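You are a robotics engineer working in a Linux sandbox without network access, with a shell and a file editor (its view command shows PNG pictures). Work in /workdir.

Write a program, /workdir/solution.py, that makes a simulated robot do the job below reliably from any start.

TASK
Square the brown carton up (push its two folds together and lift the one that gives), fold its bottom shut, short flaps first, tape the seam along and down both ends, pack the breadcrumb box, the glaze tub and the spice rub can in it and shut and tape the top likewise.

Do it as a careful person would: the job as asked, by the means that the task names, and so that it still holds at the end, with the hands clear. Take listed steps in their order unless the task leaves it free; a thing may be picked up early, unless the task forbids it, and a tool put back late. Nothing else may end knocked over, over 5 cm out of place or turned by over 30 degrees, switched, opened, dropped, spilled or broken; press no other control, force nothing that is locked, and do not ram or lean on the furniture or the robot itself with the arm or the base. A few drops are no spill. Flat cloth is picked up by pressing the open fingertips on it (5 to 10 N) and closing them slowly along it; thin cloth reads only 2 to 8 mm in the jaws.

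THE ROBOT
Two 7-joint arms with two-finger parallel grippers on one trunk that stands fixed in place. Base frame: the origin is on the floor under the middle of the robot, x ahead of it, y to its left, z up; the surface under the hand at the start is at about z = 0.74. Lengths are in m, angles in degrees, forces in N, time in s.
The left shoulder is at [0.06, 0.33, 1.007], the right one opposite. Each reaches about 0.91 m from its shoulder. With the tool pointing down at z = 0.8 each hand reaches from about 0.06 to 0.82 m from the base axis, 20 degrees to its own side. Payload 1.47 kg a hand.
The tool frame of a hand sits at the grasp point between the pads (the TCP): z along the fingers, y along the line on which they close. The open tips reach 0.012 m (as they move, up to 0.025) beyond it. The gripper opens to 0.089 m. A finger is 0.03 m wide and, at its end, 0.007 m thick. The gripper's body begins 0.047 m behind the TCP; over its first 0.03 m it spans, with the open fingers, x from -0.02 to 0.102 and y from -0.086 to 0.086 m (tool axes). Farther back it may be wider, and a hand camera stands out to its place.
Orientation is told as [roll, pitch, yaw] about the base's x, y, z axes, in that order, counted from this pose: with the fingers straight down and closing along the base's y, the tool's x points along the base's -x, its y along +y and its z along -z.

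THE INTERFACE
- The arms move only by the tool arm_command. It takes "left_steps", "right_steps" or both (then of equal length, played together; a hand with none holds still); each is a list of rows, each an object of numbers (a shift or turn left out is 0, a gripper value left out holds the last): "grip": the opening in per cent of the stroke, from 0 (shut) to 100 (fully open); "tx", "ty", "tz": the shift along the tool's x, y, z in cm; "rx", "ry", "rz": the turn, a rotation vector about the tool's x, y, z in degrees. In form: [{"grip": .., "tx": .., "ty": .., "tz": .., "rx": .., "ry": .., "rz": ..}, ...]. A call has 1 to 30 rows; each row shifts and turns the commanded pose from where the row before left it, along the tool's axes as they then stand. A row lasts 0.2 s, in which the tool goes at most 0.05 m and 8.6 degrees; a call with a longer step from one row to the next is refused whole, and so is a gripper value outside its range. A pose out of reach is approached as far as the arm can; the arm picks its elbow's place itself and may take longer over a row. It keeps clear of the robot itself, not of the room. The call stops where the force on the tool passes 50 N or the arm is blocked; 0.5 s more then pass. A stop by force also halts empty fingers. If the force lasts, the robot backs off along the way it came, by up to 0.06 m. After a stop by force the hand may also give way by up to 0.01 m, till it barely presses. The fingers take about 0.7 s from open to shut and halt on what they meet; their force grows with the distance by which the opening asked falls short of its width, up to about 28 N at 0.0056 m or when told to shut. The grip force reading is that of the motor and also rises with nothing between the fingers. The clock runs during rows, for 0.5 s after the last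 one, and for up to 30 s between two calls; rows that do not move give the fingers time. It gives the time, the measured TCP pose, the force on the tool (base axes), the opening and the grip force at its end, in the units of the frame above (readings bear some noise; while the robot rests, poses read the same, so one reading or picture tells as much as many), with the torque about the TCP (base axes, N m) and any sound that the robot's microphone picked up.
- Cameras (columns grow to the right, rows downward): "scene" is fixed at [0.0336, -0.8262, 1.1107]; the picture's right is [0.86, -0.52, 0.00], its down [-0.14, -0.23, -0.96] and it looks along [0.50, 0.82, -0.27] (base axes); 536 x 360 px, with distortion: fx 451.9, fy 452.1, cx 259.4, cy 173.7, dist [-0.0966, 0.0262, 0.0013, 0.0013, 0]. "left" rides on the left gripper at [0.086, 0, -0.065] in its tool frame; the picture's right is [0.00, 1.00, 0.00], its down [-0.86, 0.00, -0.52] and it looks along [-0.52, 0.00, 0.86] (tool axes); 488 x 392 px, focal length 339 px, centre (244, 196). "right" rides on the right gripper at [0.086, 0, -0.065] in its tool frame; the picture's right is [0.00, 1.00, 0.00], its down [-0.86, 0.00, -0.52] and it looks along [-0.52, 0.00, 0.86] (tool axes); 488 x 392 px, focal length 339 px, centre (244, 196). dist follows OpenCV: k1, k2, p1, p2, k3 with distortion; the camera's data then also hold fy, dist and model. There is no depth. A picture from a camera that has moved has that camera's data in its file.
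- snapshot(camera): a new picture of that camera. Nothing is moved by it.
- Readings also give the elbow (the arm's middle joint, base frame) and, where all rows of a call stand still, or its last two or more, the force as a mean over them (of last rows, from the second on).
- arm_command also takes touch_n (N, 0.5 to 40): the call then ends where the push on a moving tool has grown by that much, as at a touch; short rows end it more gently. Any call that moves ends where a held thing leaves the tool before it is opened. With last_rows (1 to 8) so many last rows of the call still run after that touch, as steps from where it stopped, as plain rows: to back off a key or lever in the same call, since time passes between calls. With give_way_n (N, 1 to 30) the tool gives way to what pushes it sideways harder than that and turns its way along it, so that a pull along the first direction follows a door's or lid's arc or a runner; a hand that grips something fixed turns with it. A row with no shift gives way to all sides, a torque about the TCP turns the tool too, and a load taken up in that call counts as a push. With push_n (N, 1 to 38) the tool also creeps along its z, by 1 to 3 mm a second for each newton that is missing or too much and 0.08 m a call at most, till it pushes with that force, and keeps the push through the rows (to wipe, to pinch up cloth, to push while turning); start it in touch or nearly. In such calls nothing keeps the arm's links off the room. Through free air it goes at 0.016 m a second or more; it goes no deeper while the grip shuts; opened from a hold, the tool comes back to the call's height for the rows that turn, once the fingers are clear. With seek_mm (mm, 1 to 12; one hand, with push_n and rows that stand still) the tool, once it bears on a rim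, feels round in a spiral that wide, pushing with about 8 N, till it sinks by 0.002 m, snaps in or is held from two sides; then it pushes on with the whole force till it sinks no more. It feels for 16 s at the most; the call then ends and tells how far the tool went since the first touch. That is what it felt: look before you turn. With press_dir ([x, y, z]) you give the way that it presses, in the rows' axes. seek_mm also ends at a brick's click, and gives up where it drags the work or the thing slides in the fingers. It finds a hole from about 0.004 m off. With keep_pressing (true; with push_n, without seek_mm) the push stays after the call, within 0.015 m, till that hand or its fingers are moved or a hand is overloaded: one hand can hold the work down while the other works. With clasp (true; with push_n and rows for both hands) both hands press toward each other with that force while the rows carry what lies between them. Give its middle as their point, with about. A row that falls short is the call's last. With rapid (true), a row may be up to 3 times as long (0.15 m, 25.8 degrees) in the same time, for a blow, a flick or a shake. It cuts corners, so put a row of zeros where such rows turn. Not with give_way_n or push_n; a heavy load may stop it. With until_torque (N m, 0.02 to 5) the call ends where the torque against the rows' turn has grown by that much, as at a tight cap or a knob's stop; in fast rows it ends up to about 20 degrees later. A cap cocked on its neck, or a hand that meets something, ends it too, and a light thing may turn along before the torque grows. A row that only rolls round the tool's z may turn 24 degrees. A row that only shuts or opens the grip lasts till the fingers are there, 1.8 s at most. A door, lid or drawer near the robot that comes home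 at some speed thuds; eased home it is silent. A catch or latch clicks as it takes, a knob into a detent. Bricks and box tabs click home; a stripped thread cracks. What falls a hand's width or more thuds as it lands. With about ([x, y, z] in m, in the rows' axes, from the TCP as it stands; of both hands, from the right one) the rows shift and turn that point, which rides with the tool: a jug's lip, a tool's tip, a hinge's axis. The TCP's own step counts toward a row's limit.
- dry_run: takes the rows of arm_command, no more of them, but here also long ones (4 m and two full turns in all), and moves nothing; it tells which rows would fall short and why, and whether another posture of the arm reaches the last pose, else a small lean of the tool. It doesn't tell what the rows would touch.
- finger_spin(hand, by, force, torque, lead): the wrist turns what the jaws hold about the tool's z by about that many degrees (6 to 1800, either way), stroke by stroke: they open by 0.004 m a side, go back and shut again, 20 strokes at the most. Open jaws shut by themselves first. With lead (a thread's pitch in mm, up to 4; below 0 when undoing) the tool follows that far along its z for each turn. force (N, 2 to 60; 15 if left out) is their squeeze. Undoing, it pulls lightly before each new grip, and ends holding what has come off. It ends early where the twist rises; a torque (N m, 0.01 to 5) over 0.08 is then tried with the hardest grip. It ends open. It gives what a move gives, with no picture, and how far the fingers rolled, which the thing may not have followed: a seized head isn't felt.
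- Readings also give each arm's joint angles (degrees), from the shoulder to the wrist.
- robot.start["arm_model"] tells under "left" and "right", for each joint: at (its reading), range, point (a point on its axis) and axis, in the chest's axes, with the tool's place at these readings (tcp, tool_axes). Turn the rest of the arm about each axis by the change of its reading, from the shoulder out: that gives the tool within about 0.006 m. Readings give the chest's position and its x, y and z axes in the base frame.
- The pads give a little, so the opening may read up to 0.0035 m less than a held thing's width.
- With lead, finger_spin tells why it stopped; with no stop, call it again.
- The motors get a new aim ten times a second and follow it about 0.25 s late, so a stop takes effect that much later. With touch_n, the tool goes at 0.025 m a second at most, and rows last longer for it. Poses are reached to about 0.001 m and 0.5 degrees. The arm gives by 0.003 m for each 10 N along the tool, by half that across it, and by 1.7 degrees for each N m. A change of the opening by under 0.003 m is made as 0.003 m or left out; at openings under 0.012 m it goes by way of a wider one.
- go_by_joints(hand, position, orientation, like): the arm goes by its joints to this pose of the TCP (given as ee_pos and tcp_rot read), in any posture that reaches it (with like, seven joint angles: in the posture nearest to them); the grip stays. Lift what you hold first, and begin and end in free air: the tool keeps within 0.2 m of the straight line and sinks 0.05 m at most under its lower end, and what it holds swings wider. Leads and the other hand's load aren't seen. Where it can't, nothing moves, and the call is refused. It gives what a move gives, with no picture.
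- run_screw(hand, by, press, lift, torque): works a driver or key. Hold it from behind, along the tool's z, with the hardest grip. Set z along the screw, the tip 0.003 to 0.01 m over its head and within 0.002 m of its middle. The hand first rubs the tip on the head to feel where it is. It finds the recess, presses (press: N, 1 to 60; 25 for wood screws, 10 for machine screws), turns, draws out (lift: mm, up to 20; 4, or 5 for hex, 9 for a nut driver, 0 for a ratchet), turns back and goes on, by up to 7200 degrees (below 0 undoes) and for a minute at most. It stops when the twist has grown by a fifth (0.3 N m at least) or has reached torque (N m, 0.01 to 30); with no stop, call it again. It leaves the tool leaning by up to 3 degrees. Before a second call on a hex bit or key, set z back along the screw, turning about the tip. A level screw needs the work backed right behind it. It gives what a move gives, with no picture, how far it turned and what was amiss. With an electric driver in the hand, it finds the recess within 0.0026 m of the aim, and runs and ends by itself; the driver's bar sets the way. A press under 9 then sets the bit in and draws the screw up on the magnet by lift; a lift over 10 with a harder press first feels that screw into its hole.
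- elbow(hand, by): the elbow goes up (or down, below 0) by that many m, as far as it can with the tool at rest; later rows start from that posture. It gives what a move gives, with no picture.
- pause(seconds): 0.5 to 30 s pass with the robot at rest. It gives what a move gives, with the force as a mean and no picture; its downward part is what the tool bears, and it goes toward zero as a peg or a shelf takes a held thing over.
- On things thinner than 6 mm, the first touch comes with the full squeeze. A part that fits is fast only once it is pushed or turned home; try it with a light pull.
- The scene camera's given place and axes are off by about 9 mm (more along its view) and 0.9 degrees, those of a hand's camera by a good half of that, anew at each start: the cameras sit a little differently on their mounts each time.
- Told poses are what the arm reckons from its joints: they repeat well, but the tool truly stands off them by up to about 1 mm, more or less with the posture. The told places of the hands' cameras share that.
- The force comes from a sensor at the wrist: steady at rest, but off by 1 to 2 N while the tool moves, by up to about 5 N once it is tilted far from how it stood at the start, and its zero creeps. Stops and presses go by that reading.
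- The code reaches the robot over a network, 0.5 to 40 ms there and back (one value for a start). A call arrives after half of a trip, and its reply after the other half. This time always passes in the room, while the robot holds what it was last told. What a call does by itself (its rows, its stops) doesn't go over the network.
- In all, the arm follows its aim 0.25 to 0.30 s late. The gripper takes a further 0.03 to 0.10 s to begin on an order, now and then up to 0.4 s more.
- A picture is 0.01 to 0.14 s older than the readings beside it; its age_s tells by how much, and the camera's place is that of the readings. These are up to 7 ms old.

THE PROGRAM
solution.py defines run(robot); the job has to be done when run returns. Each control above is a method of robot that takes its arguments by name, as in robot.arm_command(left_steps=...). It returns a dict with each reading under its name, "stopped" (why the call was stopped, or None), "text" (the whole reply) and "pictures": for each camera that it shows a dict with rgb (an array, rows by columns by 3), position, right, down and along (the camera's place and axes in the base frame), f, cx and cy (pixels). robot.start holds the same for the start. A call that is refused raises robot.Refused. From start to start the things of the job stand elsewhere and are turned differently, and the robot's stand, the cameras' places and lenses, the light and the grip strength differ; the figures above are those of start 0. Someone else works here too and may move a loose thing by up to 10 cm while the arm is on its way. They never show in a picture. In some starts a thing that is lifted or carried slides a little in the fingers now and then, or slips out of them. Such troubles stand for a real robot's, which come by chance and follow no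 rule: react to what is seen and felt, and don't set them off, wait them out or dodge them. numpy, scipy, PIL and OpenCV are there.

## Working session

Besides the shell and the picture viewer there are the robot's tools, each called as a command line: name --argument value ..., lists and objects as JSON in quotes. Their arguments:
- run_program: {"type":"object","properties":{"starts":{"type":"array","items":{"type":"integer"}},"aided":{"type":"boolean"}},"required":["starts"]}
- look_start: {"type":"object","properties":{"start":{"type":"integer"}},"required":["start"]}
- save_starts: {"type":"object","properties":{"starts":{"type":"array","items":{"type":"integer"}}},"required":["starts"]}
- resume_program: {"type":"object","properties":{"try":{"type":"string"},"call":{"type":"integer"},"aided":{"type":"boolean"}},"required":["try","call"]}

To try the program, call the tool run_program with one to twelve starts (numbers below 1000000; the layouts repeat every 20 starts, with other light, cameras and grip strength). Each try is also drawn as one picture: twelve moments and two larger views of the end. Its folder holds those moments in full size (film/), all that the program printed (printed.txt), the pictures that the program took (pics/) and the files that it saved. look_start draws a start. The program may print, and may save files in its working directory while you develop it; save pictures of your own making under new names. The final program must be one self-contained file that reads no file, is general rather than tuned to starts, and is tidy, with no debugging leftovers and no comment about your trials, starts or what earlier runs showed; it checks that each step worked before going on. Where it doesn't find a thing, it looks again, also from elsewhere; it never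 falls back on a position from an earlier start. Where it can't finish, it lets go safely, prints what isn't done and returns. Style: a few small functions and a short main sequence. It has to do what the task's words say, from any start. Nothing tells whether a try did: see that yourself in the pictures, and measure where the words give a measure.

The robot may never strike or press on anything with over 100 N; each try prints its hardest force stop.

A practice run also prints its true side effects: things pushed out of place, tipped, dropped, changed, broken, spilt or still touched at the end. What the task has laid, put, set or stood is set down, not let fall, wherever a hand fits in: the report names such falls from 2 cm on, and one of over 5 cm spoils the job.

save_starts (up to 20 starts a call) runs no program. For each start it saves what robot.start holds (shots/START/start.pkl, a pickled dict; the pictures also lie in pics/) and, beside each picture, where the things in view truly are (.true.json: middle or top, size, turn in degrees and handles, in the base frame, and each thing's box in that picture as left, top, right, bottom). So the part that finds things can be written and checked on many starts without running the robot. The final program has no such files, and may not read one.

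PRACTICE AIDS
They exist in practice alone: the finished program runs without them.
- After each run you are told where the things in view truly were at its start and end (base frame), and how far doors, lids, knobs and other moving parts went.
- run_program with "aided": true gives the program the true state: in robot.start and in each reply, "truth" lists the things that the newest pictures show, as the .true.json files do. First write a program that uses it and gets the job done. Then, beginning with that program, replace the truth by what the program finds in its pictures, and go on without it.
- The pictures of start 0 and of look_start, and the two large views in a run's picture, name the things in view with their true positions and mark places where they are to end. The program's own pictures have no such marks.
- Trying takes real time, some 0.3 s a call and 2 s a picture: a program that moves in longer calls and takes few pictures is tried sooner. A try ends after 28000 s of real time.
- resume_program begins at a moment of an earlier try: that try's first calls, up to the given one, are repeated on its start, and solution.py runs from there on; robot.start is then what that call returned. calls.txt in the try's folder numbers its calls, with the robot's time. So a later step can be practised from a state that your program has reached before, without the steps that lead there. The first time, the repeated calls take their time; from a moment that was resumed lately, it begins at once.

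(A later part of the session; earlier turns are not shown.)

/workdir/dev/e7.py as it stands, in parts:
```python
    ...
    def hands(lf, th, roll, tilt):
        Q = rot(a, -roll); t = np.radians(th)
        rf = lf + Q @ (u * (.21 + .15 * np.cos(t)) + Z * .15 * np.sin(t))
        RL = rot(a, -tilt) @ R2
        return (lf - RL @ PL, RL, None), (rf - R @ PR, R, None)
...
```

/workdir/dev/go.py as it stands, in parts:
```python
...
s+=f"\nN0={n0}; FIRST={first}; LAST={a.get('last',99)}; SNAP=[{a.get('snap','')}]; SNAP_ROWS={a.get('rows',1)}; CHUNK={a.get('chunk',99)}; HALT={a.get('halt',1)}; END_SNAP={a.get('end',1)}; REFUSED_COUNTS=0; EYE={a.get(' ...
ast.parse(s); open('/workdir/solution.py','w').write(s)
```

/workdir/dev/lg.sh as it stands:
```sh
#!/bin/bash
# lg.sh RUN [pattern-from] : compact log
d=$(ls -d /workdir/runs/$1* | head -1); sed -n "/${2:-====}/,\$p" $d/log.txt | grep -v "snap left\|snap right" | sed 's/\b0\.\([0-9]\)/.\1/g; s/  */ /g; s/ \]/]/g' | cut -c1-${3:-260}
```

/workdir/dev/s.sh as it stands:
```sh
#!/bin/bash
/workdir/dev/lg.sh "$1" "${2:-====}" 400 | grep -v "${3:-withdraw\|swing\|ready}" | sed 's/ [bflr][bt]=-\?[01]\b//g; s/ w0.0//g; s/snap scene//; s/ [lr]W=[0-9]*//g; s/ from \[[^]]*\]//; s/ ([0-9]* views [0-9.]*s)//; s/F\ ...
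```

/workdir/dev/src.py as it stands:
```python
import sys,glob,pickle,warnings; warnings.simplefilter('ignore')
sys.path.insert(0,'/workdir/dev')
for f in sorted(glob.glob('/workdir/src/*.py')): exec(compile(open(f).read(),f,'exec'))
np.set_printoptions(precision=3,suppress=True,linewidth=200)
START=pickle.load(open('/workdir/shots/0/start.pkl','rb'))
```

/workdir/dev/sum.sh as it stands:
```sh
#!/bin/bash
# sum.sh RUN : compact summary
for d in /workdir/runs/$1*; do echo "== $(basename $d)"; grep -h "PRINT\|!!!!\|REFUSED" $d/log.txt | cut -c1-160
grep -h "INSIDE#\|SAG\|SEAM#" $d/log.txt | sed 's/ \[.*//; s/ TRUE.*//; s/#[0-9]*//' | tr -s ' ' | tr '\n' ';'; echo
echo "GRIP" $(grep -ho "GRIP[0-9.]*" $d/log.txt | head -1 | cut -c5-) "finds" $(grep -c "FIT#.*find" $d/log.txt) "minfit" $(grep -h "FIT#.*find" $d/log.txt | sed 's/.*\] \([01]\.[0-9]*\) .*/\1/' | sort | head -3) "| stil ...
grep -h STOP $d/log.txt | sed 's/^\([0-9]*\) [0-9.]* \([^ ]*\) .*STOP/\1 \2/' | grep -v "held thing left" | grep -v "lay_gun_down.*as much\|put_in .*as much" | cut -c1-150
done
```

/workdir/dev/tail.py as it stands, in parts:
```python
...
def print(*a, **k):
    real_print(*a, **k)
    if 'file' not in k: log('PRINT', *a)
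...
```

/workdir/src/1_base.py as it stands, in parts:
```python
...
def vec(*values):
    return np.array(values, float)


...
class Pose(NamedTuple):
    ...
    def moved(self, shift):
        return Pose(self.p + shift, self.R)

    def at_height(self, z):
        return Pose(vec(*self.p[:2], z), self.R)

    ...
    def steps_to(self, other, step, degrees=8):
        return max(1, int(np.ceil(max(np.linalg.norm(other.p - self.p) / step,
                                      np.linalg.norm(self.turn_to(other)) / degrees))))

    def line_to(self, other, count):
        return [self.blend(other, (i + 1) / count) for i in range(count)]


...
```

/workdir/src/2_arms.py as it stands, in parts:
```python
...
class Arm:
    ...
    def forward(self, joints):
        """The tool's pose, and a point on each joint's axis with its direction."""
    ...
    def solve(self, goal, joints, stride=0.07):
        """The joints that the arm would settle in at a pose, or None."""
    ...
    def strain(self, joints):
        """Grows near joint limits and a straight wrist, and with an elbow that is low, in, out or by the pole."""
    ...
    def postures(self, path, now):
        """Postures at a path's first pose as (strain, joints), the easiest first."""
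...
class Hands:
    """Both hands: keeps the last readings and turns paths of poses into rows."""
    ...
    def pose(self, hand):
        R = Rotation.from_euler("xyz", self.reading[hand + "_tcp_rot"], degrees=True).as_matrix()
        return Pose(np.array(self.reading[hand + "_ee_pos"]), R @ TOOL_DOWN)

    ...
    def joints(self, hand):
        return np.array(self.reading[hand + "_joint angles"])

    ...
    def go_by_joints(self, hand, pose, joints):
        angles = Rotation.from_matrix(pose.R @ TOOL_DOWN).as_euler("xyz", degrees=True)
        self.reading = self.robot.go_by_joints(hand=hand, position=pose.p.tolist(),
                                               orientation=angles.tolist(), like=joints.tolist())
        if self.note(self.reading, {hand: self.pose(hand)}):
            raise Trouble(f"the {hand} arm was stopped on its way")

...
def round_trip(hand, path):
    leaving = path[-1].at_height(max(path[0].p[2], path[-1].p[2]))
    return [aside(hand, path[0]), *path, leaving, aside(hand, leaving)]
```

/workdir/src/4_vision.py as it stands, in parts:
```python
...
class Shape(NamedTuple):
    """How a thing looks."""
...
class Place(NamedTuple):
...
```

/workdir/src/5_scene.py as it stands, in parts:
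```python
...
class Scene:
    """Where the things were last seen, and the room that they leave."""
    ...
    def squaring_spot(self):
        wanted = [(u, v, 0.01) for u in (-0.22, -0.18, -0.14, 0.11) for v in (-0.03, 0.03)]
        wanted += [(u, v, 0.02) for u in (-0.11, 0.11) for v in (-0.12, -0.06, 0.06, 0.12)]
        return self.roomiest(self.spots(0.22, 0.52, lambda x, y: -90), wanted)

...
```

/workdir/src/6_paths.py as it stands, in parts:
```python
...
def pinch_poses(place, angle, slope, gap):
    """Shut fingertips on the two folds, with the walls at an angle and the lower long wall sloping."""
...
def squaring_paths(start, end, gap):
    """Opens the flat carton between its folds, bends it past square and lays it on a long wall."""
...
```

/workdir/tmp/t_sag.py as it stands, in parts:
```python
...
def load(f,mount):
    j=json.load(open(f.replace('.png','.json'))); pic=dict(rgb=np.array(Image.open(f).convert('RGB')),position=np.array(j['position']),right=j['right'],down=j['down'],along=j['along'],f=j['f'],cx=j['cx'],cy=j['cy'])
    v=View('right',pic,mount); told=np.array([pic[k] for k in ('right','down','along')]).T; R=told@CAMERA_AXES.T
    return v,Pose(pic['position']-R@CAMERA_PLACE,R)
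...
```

```bash
cd /workdir; dev/sum.sh 062 | grep -v "^$" | cut -c1-230 | grep -v "arm was stopped\|let_go" 
```

```text
== 062_start20
 SEAM 0.244; SAG -0.5; INSIDE 228 228 0 0; INSIDE 143 239 143 0; INSIDE 101 341 144 101; SEAM 0.222; SAG -0.5;
GRIP 25.3 finds 19 minfit 0.87 0.88 0.88 | still 0.65 0.69 0.71 | leant 0 DEV 0 STRAIN
== 062_start21
PRINT Broke off: a thing slipped out of the left hand.
!!!! Trouble('the glaze tub is not in the carton') 
PRINT Trying to pack the glaze tub: the glaze tub is not in the carton.
PRINT Broke off: a thing slipped out of the left hand.
!!!! Trouble('the glaze tub is not in the carton') 
PRINT Trying to pack the glaze tub: the glaze tub is not in the carton.
 SEAM 0.215; SAG -1.0; INSIDE 310 310 0 0; INSIDE 0 401 0 0; INSIDE 0 307 0 0; INSIDE 154 311 154 0; INSIDE 108 408 154 108; SEAM 0.218; SAG -1.0;
GRIP 25.2 finds 29 minfit 0.58 0.86 0.86 | still 0.49 0.49 0.59 | leant 1 DEV 0 STRAIN
== 062_start22
 SEAM 0.250; SAG -0.5; INSIDE 248 248 0 0; INSIDE 147 266 147 0; INSIDE 105 285 146 105; SEAM 0.247; SAG -0.5;
GRIP 25.0 finds 16 minfit 0.92 0.94 0.94 | still 0.60 0.72 0.73 | leant 0 DEV 0 STRAIN
== 062_start23
 SEAM 0.250; SAG -0.5; INSIDE 220 220 0 0; INSIDE 145 224 145 0; INSIDE 103 256 143 103; SEAM 0.240; SAG -0.5;
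GRIP 25.3 finds 16 minfit 0.93 0.93 0.94 | still 0.57 0.70 0.71 | leant 0 DEV 0 STRAIN
== 062_start24
 SEAM 0.226; SAG 1.5; INSIDE 313 313 0 0; INSIDE 150 307 150 0; INSIDE 107 384 151 107; SEAM 0.222; SAG 1.5;
GRIP 17.6 finds 17 minfit 0.93 0.93 0.93 | still 0.56 0.70 0.71 | leant 0 DEV 0 STRAIN
== 062_start25
 SEAM 0.232; SAG -0.5; INSIDE 232 232 0 0; INSIDE 146 236 146 0; INSIDE 99 301 148 99; SEAM 0.230; SAG -0.5;
GRIP 24.7 finds 18 minfit 0.86 0.86 0.86 | still 0.67 0.69 0.69 | leant 0 DEV 0 STRAIN 8
== 062_start31
PRINT Broke off: the hands did not get to the spice rub can.
!!!! Trouble('the spice rub can is not in the carton') 
PRINT Trying to pack the spice rub can: the spice rub can is not in the carton.
 SEAM 0.195; SAG -0.5; INSIDE 298 298 0 0; INSIDE 150 307 150 0; INSIDE 0 308 149 0; INSIDE 103 411 148 103; SEAM 0.217; SAG 0.0;
GRIP 25.3 finds 23 minfit 0.90 0.91 0.91 | still 0.59 0.68 0.71 | leant 0 DEV 0 STRAIN
== 062_start33
 SEAM 0.195; SAG 0.0; INSIDE 308 308 0 0; INSIDE 144 295 144 0; INSIDE 102 402 147 102; SEAM 0.234; SAG 3.0;
GRIP 20.9 finds 36 minfit FIT#59 pack>put_in>find>identify spice rub can[0/1] -0.02 [0.488 0.228 0. ] from [0.485 0.22 0. ] (2 views 0.1s) TRUE [0.524, 0.156, 0.758] yaw=17.0 tilt=0 0.42 0.48 | still 0.46 0.59 0.66 | leant 0 DEV 1
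357 raise_long_flaps stopped in row 3 (right hand): the force on the tool changed by as much as was asked; the commanded pose now lies on the row's li
== 062_start35
PRINT Not done: square the carton; stand it bottom up; fold the bottom's short flaps; turn the bottom's seam to the tape gun; fold the bottom's long flaps; tape
GRIP finds 1 minfit 0.99 | still 0.96 0.96 0.98 | leant 11 DEV 0 STRAIN 29
65 square stopped in row 9 (left hand): the arm was blocked (hand on something outside); the commanded pose is now the measured one the left forearm l
== 062_start37
!!!! Trouble('the right hand felt nothing to press on') 
PRINT Trying to tape the bottom: the right hand felt nothing to press on.
!!!! Trouble('the right hand fell short of its aim') 
PRINT Trying to tape the bottom: the right hand fell short of its aim.
!!!! Trouble('the tape gun was not found') 
PRINT Trying to tape the bottom: the tape gun was not found.
!!!! Trouble('the tape gun was not found') 
PRINT Trying to tape the bottom: the tape gun was not found.
!!!! Trouble('the tape gun was not found') 
PRINT Trying to tape the bottom: the tape gun was not found.
PRINT Not done: tape the bottom; put the tape gun back; lay the carton over; stand it top up; spread the top's long flaps; pack the breadcrumb box; pack the gla
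 SEAM 0.208; SAG 0.0; SEAM 0.036; SAG 0.0;
GRIP 25.6 finds 19 minfit 0.04 0.05 0.07 | still 0.64 0.65 0.68 | leant 0 DEV 1 STRAIN
== 062_start38
 SEAM 0.210; SAG -0.5; INSIDE 293 293 0 0; INSIDE 155 277 155 0; INSIDE 105 333 152 105; SEAM 0.217; SAG -0.5;
GRIP 23.4 finds 18 minfit 0.86 0.86 0.86 | still 0.63 0.72 0.73 | leant 0 DEV 0 STRAIN
== 062_start39
 SEAM 0.220; SAG -0.5; INSIDE 289 289 0 0; INSIDE 150 249 150 0; INSIDE 103 292 149 103; SEAM 0.201; SAG -0.5;
GRIP 25.2 finds 19 minfit 0.93 0.93 0.93 | still 0.59 0.62 0.62 | leant 0 DEV 0 STRAIN
```

```bash
cd /workdir && dev/s.sh 062_start35 "==== 1" xxx 260 | head -42 | tail -32; head -30 runs/062_start35/log.txt | grep WALL
```

```text
30 49.1 square>make_room>press>shift l1 |L [.534 .015 .779] |R [.537 -.184 .784] 
31 49.9 square>make_room>press>shift l1 |L [.535 .015 .776] |R [.537 -.184 .784] 
32 50.6 square>make_room>press>shift l1 |L [.534 .015 .775] |R [.537 -.184 .784] 
33 51.3 square>make_room>press>shift l1 |L [.535 .015 .774] F[-1.3 1. 3.8] |R [.537 -.184 .784] 
34 52.1 square>make_room>press>shift l1 |L [.535 .015 .774] F[-.6 .9 5.] |R [.537 -.184 .784] 
35 52.8 square>make_room>press>shift r1 |L [.535 .015 .774] F[-.5 1.1 5.1] |R [.538 -.185 .782] 
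36 53.5 square>make_room>press>shift r1 |L [.535 .015 .774] F[-.7 1. 5.2] |R [.538 -.185 .78] 
37 54.3 square>make_room>press>shift r1 |L [.535 .015 .774] F[-.5 1.1 5.4] |R [.538 -.185 .778] 
38 55.0 square>make_room>press>shift r1 |L [.535 .015 .774] F[-.4 .9 5.1] |R [.538 -.184 .776] 
39 55.7 square>make_room>press>shift r1 |L [.535 .015 .774] F[-.2 1. 4.9] |R [.538 -.184 .776] F[-1.5 -.8 3.9]
40 56.5 square>make_room>press>shift r1 |L [.535 .015 .774] F[-.3 .7 5.] |R [.538 -.184 .776] F[-2.4 -.9 6.1]
41 57.6 square>make_room l3 r3 |L [.535 .034 .774] F[.1 -1.8 4.9] |R [.539 -.165 .776] F[-.9 -2.8 5.8]
42 60.7 square>make_room>find>views_from>withdraw l9 r9 |L [.5 .037 1.08] |R [.5 -.33 1.078] 
43 63.0 square>make_room>find>views_from>swing>go_by_joints hand=left |L [.485 .048 1.177] q[-5 -3 46 91 -17 79 104] |R [.5 -.33 1.078] 
45 66.3 square>make_room>find>views_from>swing>go_by_joints hand=right |L [.485 .048 1.177] |R [.485 -.216 1.176] F[-1.1 -1.3 -.6] q[-11 -23 25 110 -2 71 76]
 FIT#10 square>make_room>find>identify carton[0/1] .99 [ .538 -.065 -89.122] TRUE bW=178
47 67.8 square>ready>withdraw r4 |L [.485 .048 1.177] |R [.485 -.331 1.177] 
48 70.3 square>ready>swing>go_by_joints hand=left |L [.5 .13 1.08] q[-10 1 35 97 -1 82 26] |R [.485 -.331 1.177] 
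49 72.5 square>ready>swing>go_by_joints hand=right |L [.5 .13 1.08] |R [.5 -.33 1.079] q[15 -8 -14 107 -2 81 1]
50 74.3 square>ready l6 r6 |L [.533 .13 .86] |R [.541 -.26 .86] 
 FIT#11 square>still_there carton[0/1] .98 [ .537 -.065 -90.497] TRUE mid=[ .537 -.064 .746] yaw=-89.0 tilt=0 bW=178
53 78.7 square l5 r5 touch_n=5 |L [.535 .129 .766] |R [.538 -.259 .766] 
 FIT#12 square>still_there carton[0/1] .96 [ .537 -.065 -89.789] TRUE mid=[ .537 -.064 .746] yaw=-89.0 tilt=0 bW=178
56 79.8 square>pinch l2 r2 |L [.535 .125 .766] |R [.538 -.255 .766] 
57 80.5 square>pinch l1 r1 |L [.536 .125 .766] F[0. 2.3 .9] |R [.538 -.255 .766] F[-.2 -2.2 .2]
58 81.2 square>pinch l1 r1 |L [.536 .124 .766] F[.5 3.8 .8] |R [.538 -.255 .766] F[0. -3.8 .1]
59 82.0 square>pinch l1 r1 |L [.536 .124 .766] F[-.7 5.7 1.9] |R [.538 -.255 .766] F[-.4 -5.2 .2]
60 82.7 square>pinch l1 r1 |L [.536 .124 .766] F[-.4 5.9 1.7] |R [.538 -.254 .766] F[-.5 -6.1 .5]
61 83.5 square>pinch l1 r1 |L [.537 .124 .766] F[-.4 8.2 2.1] |R [.539 -.255 .766] F[-.6 -7.5 .6]
62 90.1 square l30 r30 |L [.488 .064 .855] F[.2 3.4 -.4] |R [.49 -.233 .885] F[-.5 -2.8 .9]
63 94.3 square l18 r18 |L [.49 -.013 .885] F[.7 18.5 .4] STRAIN8 q[-42 40 75 130 22 17 2] |R [.486 -.202 .91] F[-.8 -18.4 -1.1]
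64 104.8 square>wait seconds=10 |L [.49 -.013 .885] F[.6 18.3 .1] STRAIN7 q[-42 40 75 130 22 17 2] |R [.486 -.202 .91] F[-.5 -18.4 -1.1]
WALL 0.556426755983572 LEAFLET [0.284 0.737]
```

View /workdir/runs/062_start35/film.png

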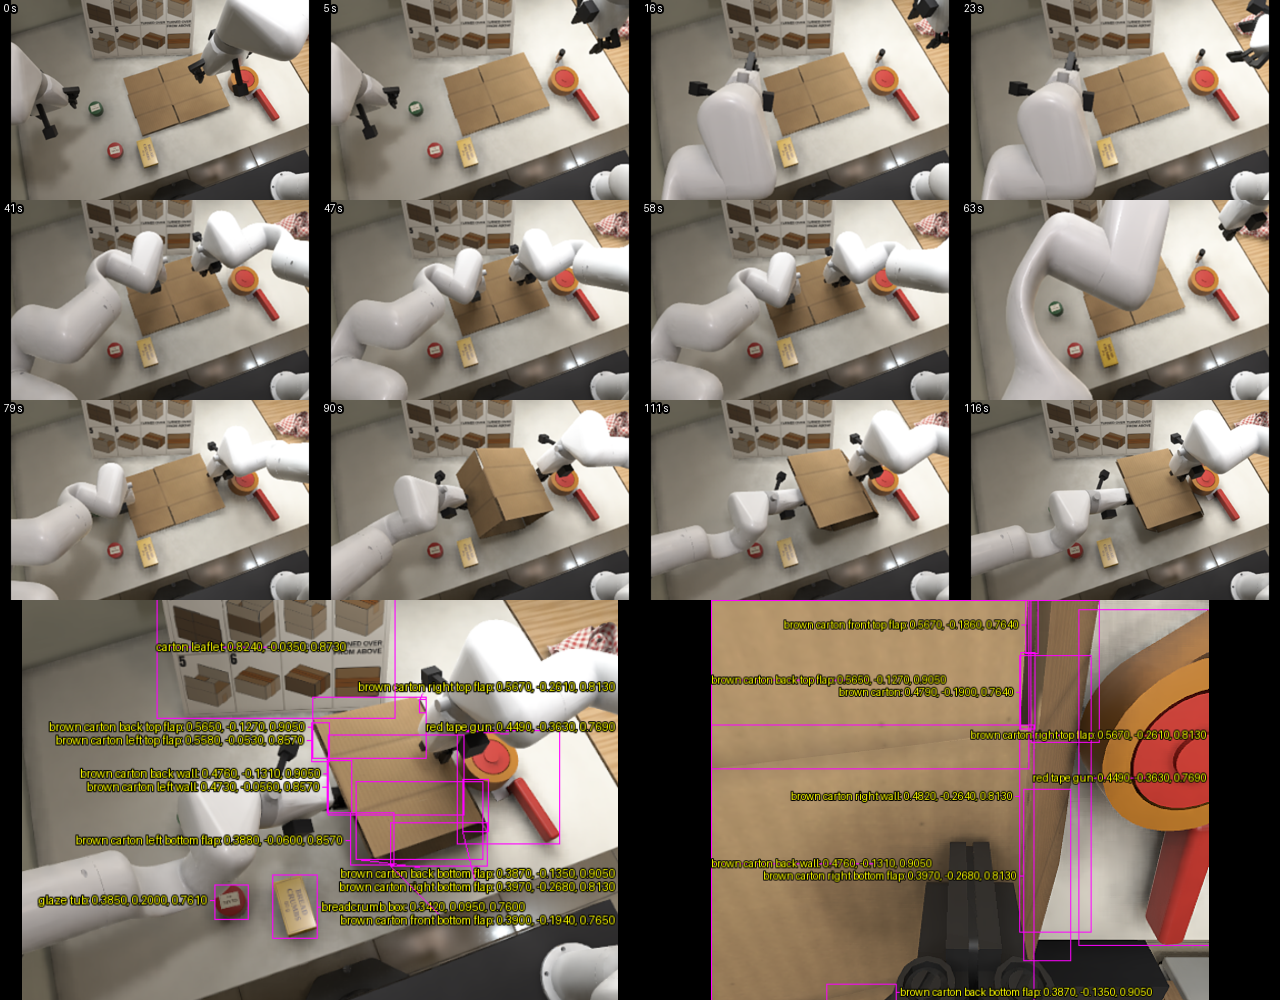

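```bash
cd /workdir && grep "^6[4-8] " runs/062_start35/log.txt | cut -c1-700; echo; for d in runs/061* runs/062*; do echo $d $(grep WALL $d/log.txt | cut -c1-12) $(grep -A3 "square>wait" $d/log.txt | sed -n 2p | grep -o "|L [^|]*" | cut -c1-150); done; python3 - <<'EOF'
exec(open('dev/src.py').read())
st=pickle.load(open('runs/062_start35/state01.pkl','rb')); A=Arm(st['model'],'left')
import re
for l in open('runs/062_start35/log.txt'):
    m=re.match(r'(6[3-6]) .*?\|L.*?q\[([^\]]*)\]',l)
    if m:
        q=np.array(m[2].split(),float); P,pts,ax=A.forward(q); print(m[1],q,'\n',pts[3:],ax[3],ax[5],P.p,P.R[:,2])
EOF
```

```text
64 104.8 square>wait seconds=10 |L [0.49 -0.013 0.885] F[0.6 18.3 0.1] w0.0 STRAIN7 q[-42 40 75 130 22 17  2] |R [0.486 -0.202 0.91 ] F[-0.5 -18.4 -1.1] w0.0
65 107.1 square left=20 right=20 |L [0.484 -0.014 0.822] F[0.3 4. -0.4] w0.0 STRAIN29 q[-40 56 70 132 19  8 -9] |R [0.486 -0.206 0.909] F[-0.5 -3.8 -0.5] w0.0 q[14 -1  3 128  0 53 16] STOP stopped in row 9 (left hand): the arm was blocked (hand on something outside); the commanded pose is now the measured one the left forearm leant on something, up to 40 N hardest press of base, trunk or arm so far: 40 N
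66 107.9 square>let_go left=3 right=3 |L [0.483 -0.016 0.825] F[0.1 3.9 -0.3] w0.0 STRAIN29 q[-40 56 70 132 19  8 -9] |R [0.486 -0.208 0.91 ] F[0. -3.8 -0.6] w0.0 q[14 -1  3 128  0 53 16] STOP stopped in row 2 (left hand): the arm was blocked (forearm on something outside); the commanded pose is now the measured one the left forearm leant on something, up to 53 N hardest press of base, trunk or arm so far: 51 N
67 108.7 let_go left=2 right=2 |L [0.482 -0.018 0.827] F[-0.1 3.6 -0.3] w0.0 STRAIN29 q[-40 56 70 132 19  8 -10] |R [0.485 -0.209 0.911] F[-0.1 -3.5 -0.5] w0.0 q[13 -1  3 128  0 53 16] STOP stopped in row 2 (left hand): the arm was blocked (forearm on something outside); the commanded pose is now the measured one the left forearm leant on something, up to 50 N hardest press of base, trunk or arm so far: 51 N
68 109.5 let_go left=2 right=2 |L [0.481 -0.02  0.831] F[-0.1 3.7 -0.3] w0.0 STRAIN29 q[-40 56 71 132 19  9 -10] |R [0.484 -0.211 0.911] F[-0.4 -3.6 -0.1] w0.0 q[13 -1  3 128  0 53 16] STOP stopped in row 2 (left hand): the arm was blocked (forearm on something outside); the commanded pose is now the measured one the left forearm leant on something, up to 53 N hardest press of base, trunk or arm so far: 51 N

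runs/061_start29 WALL 0.49400 |L [0.455 -0.009 0.772] F[-0.2 0.1 -0.3] w0.0
runs/061_start32 WALL 0.51062 |L [0.512 -0.028 0.772] F[0.6 0.4 0.6] w0.0
runs/061_start34 WALL 0.542 L |L [0.421 0.011 0.772] F[-0.2 -0.2 -0.5] w0.0
runs/061_start36 WALL 0.49400 |L [0.408 0.011 0.772] F[-0.1 0.6 1. ] w0.0
runs/062_start20 WALL 0.51190 |L [0.384 0.011 0.772] F[1.2 0.2 -0.2] w0.0
runs/062_start21 WALL 0.542 L |L [0.445 -0.049 0.773] F[-2.3 -0.4 0.1] w0.0
runs/062_start22 WALL 0.50774 |L [0.38 0.01 0.773] F[0.3 0.1 0. ] w0.0
runs/062_start23 WALL 0.49200 |L [0.478 0.011 0.773] F[-0.3 0.1 -0.1] w0.0
runs/062_start24 WALL 0.59000 |L [0.471 0.01 0.772] F[0.1 -0.1 -0.7] w0.0
runs/062_start25 WALL 0.49200 |L [0.411 -0.028 0.772] F[-0.5 -0.4 0. ] w0.0
runs/062_start31 WALL 0.58800 |L [0.424 0.011 0.773] F[1.1 0.1 0.1] w0.0
runs/062_start33 WALL 0.49200 |L [0.506 -0.01 0.773] F[0.6 -1. -0.5] w0.0
runs/062_start35 WALL 0.55642 |L [0.484 -0.014 0.822] F[0.3 4. -0.4] w0.0 STRAIN29 q[-40 56 70 132 19 8 -9]
runs/062_start37 WALL 0.59000 |L [0.478 0.012 0.772] F[-0.3 -0.2 0.5] w0.0
runs/062_start38 WALL 0.49377 |L [0.411 0. 0.774] F[2. -2.3 2.5] w0.0
runs/062_start39 WALL 0.59400 |L [0.472 0.041 0.773] F[0.1 -0.3 0. ] w0.0
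63 [-42.  40.  75. 130.  22.  17.   2.] 
 [[0.242 0.425 1.223]
 [0.413 0.173 1.048]
 [0.413 0.173 1.048]
 [0.489 0.099 0.986]] [ 0.377  0.687 -0.621] [ 0.021  0.655 -0.755] [ 0.491 -0.014  0.888] [ 0.009 -0.756 -0.655]
64 [-42.  40.  75. 130.  22.  17.   2.] 
 [[0.242 0.425 1.223]
 [0.413 0.173 1.048]
 [0.413 0.173 1.048]
 [0.489 0.099 0.986]] [ 0.377  0.687 -0.621] [ 0.021  0.655 -0.755] [ 0.491 -0.014  0.888] [ 0.009 -0.756 -0.655]
65 [-40.  56.  70. 132.  19.   8.  -9.] 
 [[0.285 0.455 1.156]
 [0.406 0.18  0.973]
 [0.406 0.18  0.973]
 [0.481 0.107 0.908]] [ 0.183  0.6   -0.779] [-0.145  0.568 -0.81 ] [ 0.48  -0.016  0.822] [-0.005 -0.819 -0.574]
66 [-40.  56.  70. 132.  19.   8.  -9.] 
 [[0.285 0.455 1.156]
 [0.406 0.18  0.973]
 [0.406 0.18  0.973]
 [0.481 0.107 0.908]] [ 0.183  0.6   -0.779] [-0.145  0.568 -0.81 ] [ 0.48  -0.016  0.822] [-0.005 -0.819 -0.574]
```

```bash
cd /workdir && cat > dev/t_post.py <<'EOF'
exec(open('/workdir/dev/src.py').read())
def thaw(v):
    if isinstance(v, tuple) and v and isinstance(v[0], str) and v[0] == 'Shape': return {s.name: s for s in (GUN, *GOODS)}.get(v[1][0]) or Shape(*v[1])
    return Place(*v[1]) if isinstance(v, tuple) and v and isinstance(v[0], str) and v[0] == 'Place' else {k: thaw(x) for k, x in v.items()} if isinstance(v, dict) else v
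def scene_of(run,step):
    st=pickle.load(open(glob.glob(f'/workdir/runs/{run}*')[0]+f'/state{step:02d}.pkl','rb'))
    class R: start=dict(START,**st['model'])
    S=Scene(Hands(R)); vars(S).update(thaw(st['scene'])); S.hands.arms['left'].wall=st['wall']; return S
if __name__=='__main__':
    S=scene_of('062_start35',1); A=S.hands.arms['left']; end=S.squaring_spot(); print(end)
    place=Place(.538,-.065,-89.122); p=squaring_paths(place,end,.007)['left']; path=[pinch_poses(place,0,0,.007)['left']]+p+[p[-1].at_height(TABLE+.21)]
    path=round_trip('left',[path[0].at_height(TABLE+.12)]+path)
    for st,q in A.postures(path,vec(-5,-3,46,91,-17,79,104)):
        o=f'{st:.1f} {q.round()}'
        for step,deg in ((.05,12),(.02,8),(.005,2)):
            e=q; w=(0,q); last=path[0]
            for P in path[1:]:
                for W in last.line_to(P,last.steps_to(P,step,deg)):
                    e=A.solve(W,e); w=max(w,(A.strain(e),e),key=lambda x:x[0])
                last=P
            o+=f' | {w[0]:.0f} {w[1].round()}'
        print(o)
EOF
python3 dev/t_post.py; grep "^\(4[3-9]\|5[03]\|6[12]\) " runs/062_start35/log.txt | cut -c1-250
```

```text
Place(x=np.float64(0.48548414560480946), y=np.float64(-0.11199999999999997), heading=-90)
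0.2 [25.  1. -1. 97.  0. 82. 25.] | 0 [ 25.  27.  -1. 117.   1.  36.  24.] | 0 [ 25.  27.  -1. 117.   1.  36.  24.] | 0 [ 25.  27.  -1. 117.   1.  36.  24.]
0.6 [ 42.   1. -18.  97.   0.  82.  25.] | 0 [ 38.  28. -15. 117.  12.  36.  16.] | 0 [ 38.  28. -15. 117.  12.  36.  16.] | 0 [ 38.  28. -15. 117.  12.  36.  16.]
1.1 [ 53.   1. -29.  97.   1.  82.  25.] | 1 [ 47.  29. -24. 117.  19.  37.  11.] | 1 [ 47.  29. -24. 117.  19.  37.  11.] | 1 [ 46.  29. -23. 117.  19.  37.  11.]
1.5 [ 59.   1. -35.  97.   1.  82.  25.] | 1 [ 51.  30. -28. 117.  23.  38.   9.] | 1 [ 51.  30. -28. 117.  22.  38.   9.] | 1 [ 50.  30. -28. 117.  22.  38.   9.]
1.8 [ 9.  1. 16. 97. -0. 82. 26.] | 2 [-20.  40.  50. 126.  61.  18. -40.] | 2 [-20.  40.  49. 126.  61.  18. -40.] | 2 [-19.  39.  49. 126.  60.  18. -38.]
2.2 [ 70.   1. -46.  97.   1.  82.  25.] | 2 [ 57.  33. -35. 116.  29.  40.   5.] | 2 [ 57.  33. -35. 116.  29.  40.   5.] | 2 [ 57.  33. -35. 116.  29.  40.   5.]
43 63.0 square>make_room>find>views_from>swing>go_by_joints hand=left |L [0.485 0.048 1.177] F[0.2 0.2 0.4] w0.0 q[-5 -3 46 91 -17 79 104] |R [0.5  -0.33  1.078] F[-0.1 -0.1 0. ] w0.0
44 snap left
45 66.3 square>make_room>find>views_from>swing>go_by_joints hand=right |L [0.485 0.048 1.177] F[0.2 0.3 0.4] w0.0 |R [0.485 -0.216 1.176] F[-1.1 -1.3 -0.6] w0.0 q[-11 -23 25 110 -2 71 76]
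46 snap right
47 67.8 square>ready>withdraw right=4 |L [0.485 0.048 1.177] F[0.1 0. 0.4] w0.0 |R [0.485 -0.331 1.177] F[0. -0.6 -0.2] w0.0
48 70.3 square>ready>swing>go_by_joints hand=left |L [0.5 0.13 1.08] F[-0.2 0.2 0.3] w0.0 q[-10  1 35 97 -1 82 26] |R [0.485 -0.331 1.177] F[-0.1 -0.2 -0.1] w0.0
49 72.5 square>ready>swing>go_by_joints hand=right |L [0.5 0.13 1.08] F[-0.1 0.2 0.3] w0.0 |R [0.5  -0.33  1.079] F[0.1 -0.2 0. ] w0.0 q[15 -8 -14 107 -2 81  1]
50 74.3 square>ready left=6 right=6 |L [0.533 0.13 0.86 ] F[0.3 0.6 0.1] w0.0 |R [0.541 -0.26  0.86 ] F[0.  0. -0.2] w0.0
53 78.7 square left=5 right=5 touch_n=5 |L [0.535 0.129 0.766] F[0.1 0.3 0.2] w0.0 |R [0.538 -0.259 0.766] F[-0.2 -0.3 -0.2] w0.0
61 83.5 square>pinch left=1 right=1 |L [0.537 0.124 0.766] F[-0.4 8.2 2.1] w0.0 |R [0.539 -0.255 0.766] F[-0.6 -7.5 0.6] w0.0
62 90.1 square left=30 right=30 |L [0.488 0.064 0.855] F[0.2 3.4 -0.4] w0.0 |R [0.49 -0.233 0.885] F[-0.5 -2.8 0.9] w0.0
```

```bash
cd /workdir && sed -n 46,50p runs/062_start35/calls.txt | cut -c1-400; ls runs/062_start35 | grep -v "^fit\|^state"; cat dev/x1.py | head -30
```

```text
46 66.3 s snapshot
47 67.8 s arm_command
48 70.3 s go_by_joints
49 72.5 s go_by_joints
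50 74.3 s arm_command
calls.txt
film
film.png
log.txt
pics
printed.txt
solution.py
def experiment(scene):
    hands, end = scene.hands, BOTTOM
    place = hold_seam(scene, end)
    legs = bring_gun(scene, place, end)
    hands.move({"right": legs["come"][1:]}, step=0.02)
    free = hands.force("right")
    for newtons in (2, 3, 3.8, 4.6, 6.5):
        hands.heard.clear()
        start = hands.aim['right'].p
        while (free - hands.force('right')) @ place.along < newtons - .3 and hands.width('right') < .0228: hands.shift('right', place.along * (.001 if (hands.aim['right'].p - start) @ place.along > .008 else .004))
        f = (free - hands.force('right')) @ place.along
        hands.shift('right', Z * .04, step=.005)
        log('   TEST', newtons, '%.1f' % f, '%.1f' % ((free - hands.force('right')) @ place.along), hands.heard['rip'])
        if hands.heard['rip']: break
        hands.shift('right', -place.along * .012); hands.move({"right": legs["come"][-1:]}, step=0.02)
    depth = (hands.aim["right"].p - legs['up'][0].p) @ place.along
    hands.move({"right": [pose.moved(place.along * depth) for pose in legs['up'][1:]]}, step=0.005)
    hands.press("right", -Z, 6.5, 0.04, free)
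    hands.shift('right', place.along * .06, step=.005)
    hands.shift('right', Z * .06, step=.01)
    lay_gun_down(scene, [legs['leave'][-1]])
    hands.let_go()
    scene.find(end.shape(*SHUT), scene.shapes[CARTON])
    log('   TEST again')
    RIPS.update(dict.fromkeys(RIPS, 0))
    tape(scene, end)
    log('   TEST', scene.tape_laid)
```

```bash
cd /workdir && cat > solution.py <<'EOF'
import numpy as np
EOF
cat src/1_base.py src/2_arms.py > solution.py; cat >> solution.py <<'EOF'
def run(robot):
    import pickle
    robot.start.update(MODEL)
    H=Hands(robot); A=H.arms['left']; print(H.joints('left'))
    home=H.joints('left').copy(); P0=H.pose('left')
    P=A.forward(vec(25,1,-1,97,0,82,25))[0]
    for like in ([25,1,-1,97,0,82,25],[25,1,-1,97,0,82,25],[42,1,-18,97,0,82,25],[9,1,16,97,0,82,26],[70,1,-46,97,1,82,25],[25,1,-1,97,0,82,25]):
        q=A.solve(P,vec(*like),.4)
        H.go_by_joints('left',A.forward(q)[0],q); print(q.round(1),H.joints('left'),[l for l in H.reading['text'].split('\n') if not l.startswith(('t:','left_','right_','chest'))])
    for x in (.49,.47,.45):
      for like in ([25,1,-1,97,0,82,25],[60,1,-36,97,0,82,25]):
        q=A.solve(P.moved(X*(x-.5)),vec(*like),.4)
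        H.go_by_joints('left',A.forward(q)[0],q); print(x,q.round(1),H.joints('left'))
EOF
python3 - <<'EOF'
import pickle
st=pickle.load(open('/workdir/runs/062_start35/state01.pkl','rb'))
open('/workdir/solution.py','a').write('MODEL='+repr(st['model'])+'\n')
EOF
grep -c array solution.py; tail -c 300 solution.py
```

```text
14
0.6014, -0.1901], [-0.613, 0.7901, -0.0028], [0.0019, -0.0021, -1.0]], 'slides': [False, False, False, False, False, False, False], 'tcp': [0.4418, -0.14, 0.0525], 'tool_axes': [[-1.0, 0.0026, -0.0019], [0.0026, 1.0, -0.0021], [0.0019, -0.0021, -1.0]]}}, 'chest position': [-0.0001, -0.0001, 1.007]}
```

resume_program --try "062_start35" --call 47

```text
start 35: the program ran to its end; ended at 85 s after 12 calls; force stops 0; side effects: none; picture: runs/063_start35/film.png
truly, at the start (base frame, m): brown carton middle [0.536, -0.008, 0.742], turned -89.0 degrees; breadcrumb box middle [0.343, 0.095, 0.76], turned 179.0 degrees; brown carton inside top [0.491, -0.008, 0.818], turned -89.0 degrees; glaze tub middle [0.385, 0.2, 0.761], turned 85.0 degrees; spice rub can middle [0.562, 0.229, 0.758], turned 91.0 degrees; brown carton back bottom flap middle [0.448, -0.158, 0.751], turned to 0.0 degrees (shut 90.0, open 0.0); brown carton back wall middle [0.537, -0.157, 0.751], turned to 178.0 degrees (shut 90.0, open 0.0); brown carton front bottom flap middle [0.447, -0.008, 0.742], turned to 0.0 degrees (shut 90.0, open 0.0); brown carton left bottom flap middle [0.451, 0.022, 0.748], turned to 0.0 degrees (shut 90.0, open 0.0); brown carton back top flap middle [0.626, -0.157, 0.751], turned to 0.0 degrees (shut 90.0, open 0.0); red tape gun middle [0.449, -0.361, 0.769], turned 8.0 degrees; brown carton left wall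 middle [0.535, 0.023, 0.748], turned to 2.0 degrees (shut 90.0, open 0.0); brown carton front top flap middle [0.625, -0.007, 0.742], turned to 0.0 degrees (shut 90.0, open 0.0); brown carton left top flap middle [0.62, 0.023, 0.748], turned to 0.0 degrees (shut 90.0, open 0.0)
truly, at the end (base frame, m): brown carton middle [0.536, 0.011, 0.742], turned -89.0 degrees; breadcrumb box middle [0.343, 0.095, 0.76], turned 179.0 degrees; brown carton inside top [0.491, 0.01, 0.818], turned -89.0 degrees; glaze tub middle [0.385, 0.2, 0.761], turned 85.0 degrees; spice rub can middle [0.562, 0.229, 0.758], turned 91.0 degrees; brown carton left bottom flap middle [0.451, 0.04, 0.748], turned to 0.0 degrees (shut 90.0, open 0.0); brown carton left wall middle [0.536, 0.041, 0.748], turned to 2.0 degrees (shut 90.0, open 0.0); brown carton front bottom flap middle [0.447, 0.01, 0.742], turned to 0.1 degrees (shut 90.0, open 0.0); brown carton left top flap middle [0.621, 0.042, 0.748], turned to 0.0 degrees (shut 90.0, open 0.0); brown carton front top flap middle [0.625, 0.012, 0.742], turned to 0.1 degrees (shut 90.0, open 0.0); red tape gun middle [0.449, -0.361, 0.769], turned 8.0 degrees; brown carton back bottom flap middle [0.449, -0.14, 0.751], turned to 0.0 degrees (shut 90.0, open 0.0); brown carton back wall middle [0.538, -0.139, 0.751], turned to 178.0 degrees (shut 90.0, open 0.0)
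truly, parts that move: brown carton back bottom flap turns from 90 (shut) to 0 (open) degrees: 0 at the start, 0 to 0 on the way, 0 at the end; brown carton back wall turns from 90 (shut) to 0 (open) degrees: 178 at the start, 178 to 178 on the way, 178 at the end; brown carton front bottom flap turns from 90 (shut) to 0 (open) degrees: 0 at the start, 0 to 0.1 on the way, 0.1 at the end; brown carton left bottom flap turns from 90 (shut) to 0 (open) degrees: 0 at the start, 0 to 0 on the way, 0 at the end; brown carton back top flap turns from 90 (shut) to 0 (open) degrees: 0 at the start, 0 to 0 on the way, 0 at the end; brown carton left wall turns from 90 (shut) to 0 (open) degrees: 2 at the start, 2 to 2 on the way, 2 at the end; brown carton front top flap turns from 90 (shut) to 0 (open) degrees: 0 at the start, 0 to 0.1 on the way, 0.1 at the end; brown carton left top flap turns from 90 (shut) to 0 (open) degrees: 0 at the start, 0 to 0 on the way, 0 at the end
[ -5.3  -3.4  45.6  90.8 -16.8  79.3 104.2]
[25.  1. -1. 97.  0. 82. 25.] [-10.2   1.1  34.8  97.1  -0.8  81.8  25.6] []
[25.  1. -1. 97.  0. 82. 25.] [-10.2   1.1  34.8  97.2  -0.8  81.8  25.7] []
[ 41.9   1.1 -18.1  97.    0.3  82.   24.8] [14.4  0.9  9.9 97.2 -0.4 81.8 25.3] []
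[ 8.6  1.  15.6 97.  -0.3 82.  25.2] [14.3  0.9 10.  97.2 -0.4 81.8 25.3] []
[ 69.7   1.4 -46.3  97.    1.   82.   24.2] [ 50.4   1.4 -26.7  96.6   0.5  82.5  24.6] []
[25.  1. -1. 97.  0. 82. 25.] [ 50.3   1.4 -26.6  96.6   0.5  82.5  24.6] []
0.49 [25.3 -0.8 -0.8 99.1 -0.  81.7 25.5] [ 50.7  -0.9 -25.9  99.2  -0.3  81.7  25.9]
0.49 [ 60.5  -1.  -35.6  99.1  -0.6  81.7  26. ] [ 50.7  -0.8 -26.   99.   -0.3  81.8  25.8]
0.47 [ 25.8  -4.4  -0.2 103.   -0.   81.3  26.6] [ 26.6  -4.3  -1.  103.    0.   81.3  26.7]
0.47 [ 61.9  -5.3 -34.4 103.   -3.1  81.4  29.1] [ 57.4  -5.1 -30.2 103.   -2.5  81.4  28.7]
0.45 [ 26.4  -7.9   0.3 106.7   0.   81.1  27.6] [ 2.640e+01 -7.800e+00  2.000e-01  1.066e+02  1.000e-01  8.120e+01
  2.760e+01]
0.45 [ 63.3  -9.6 -33.3 106.7  -5.3  81.4  32.2] [ 60.1  -9.2 -30.5 106.7  -4.6  81.5  31.7]
```

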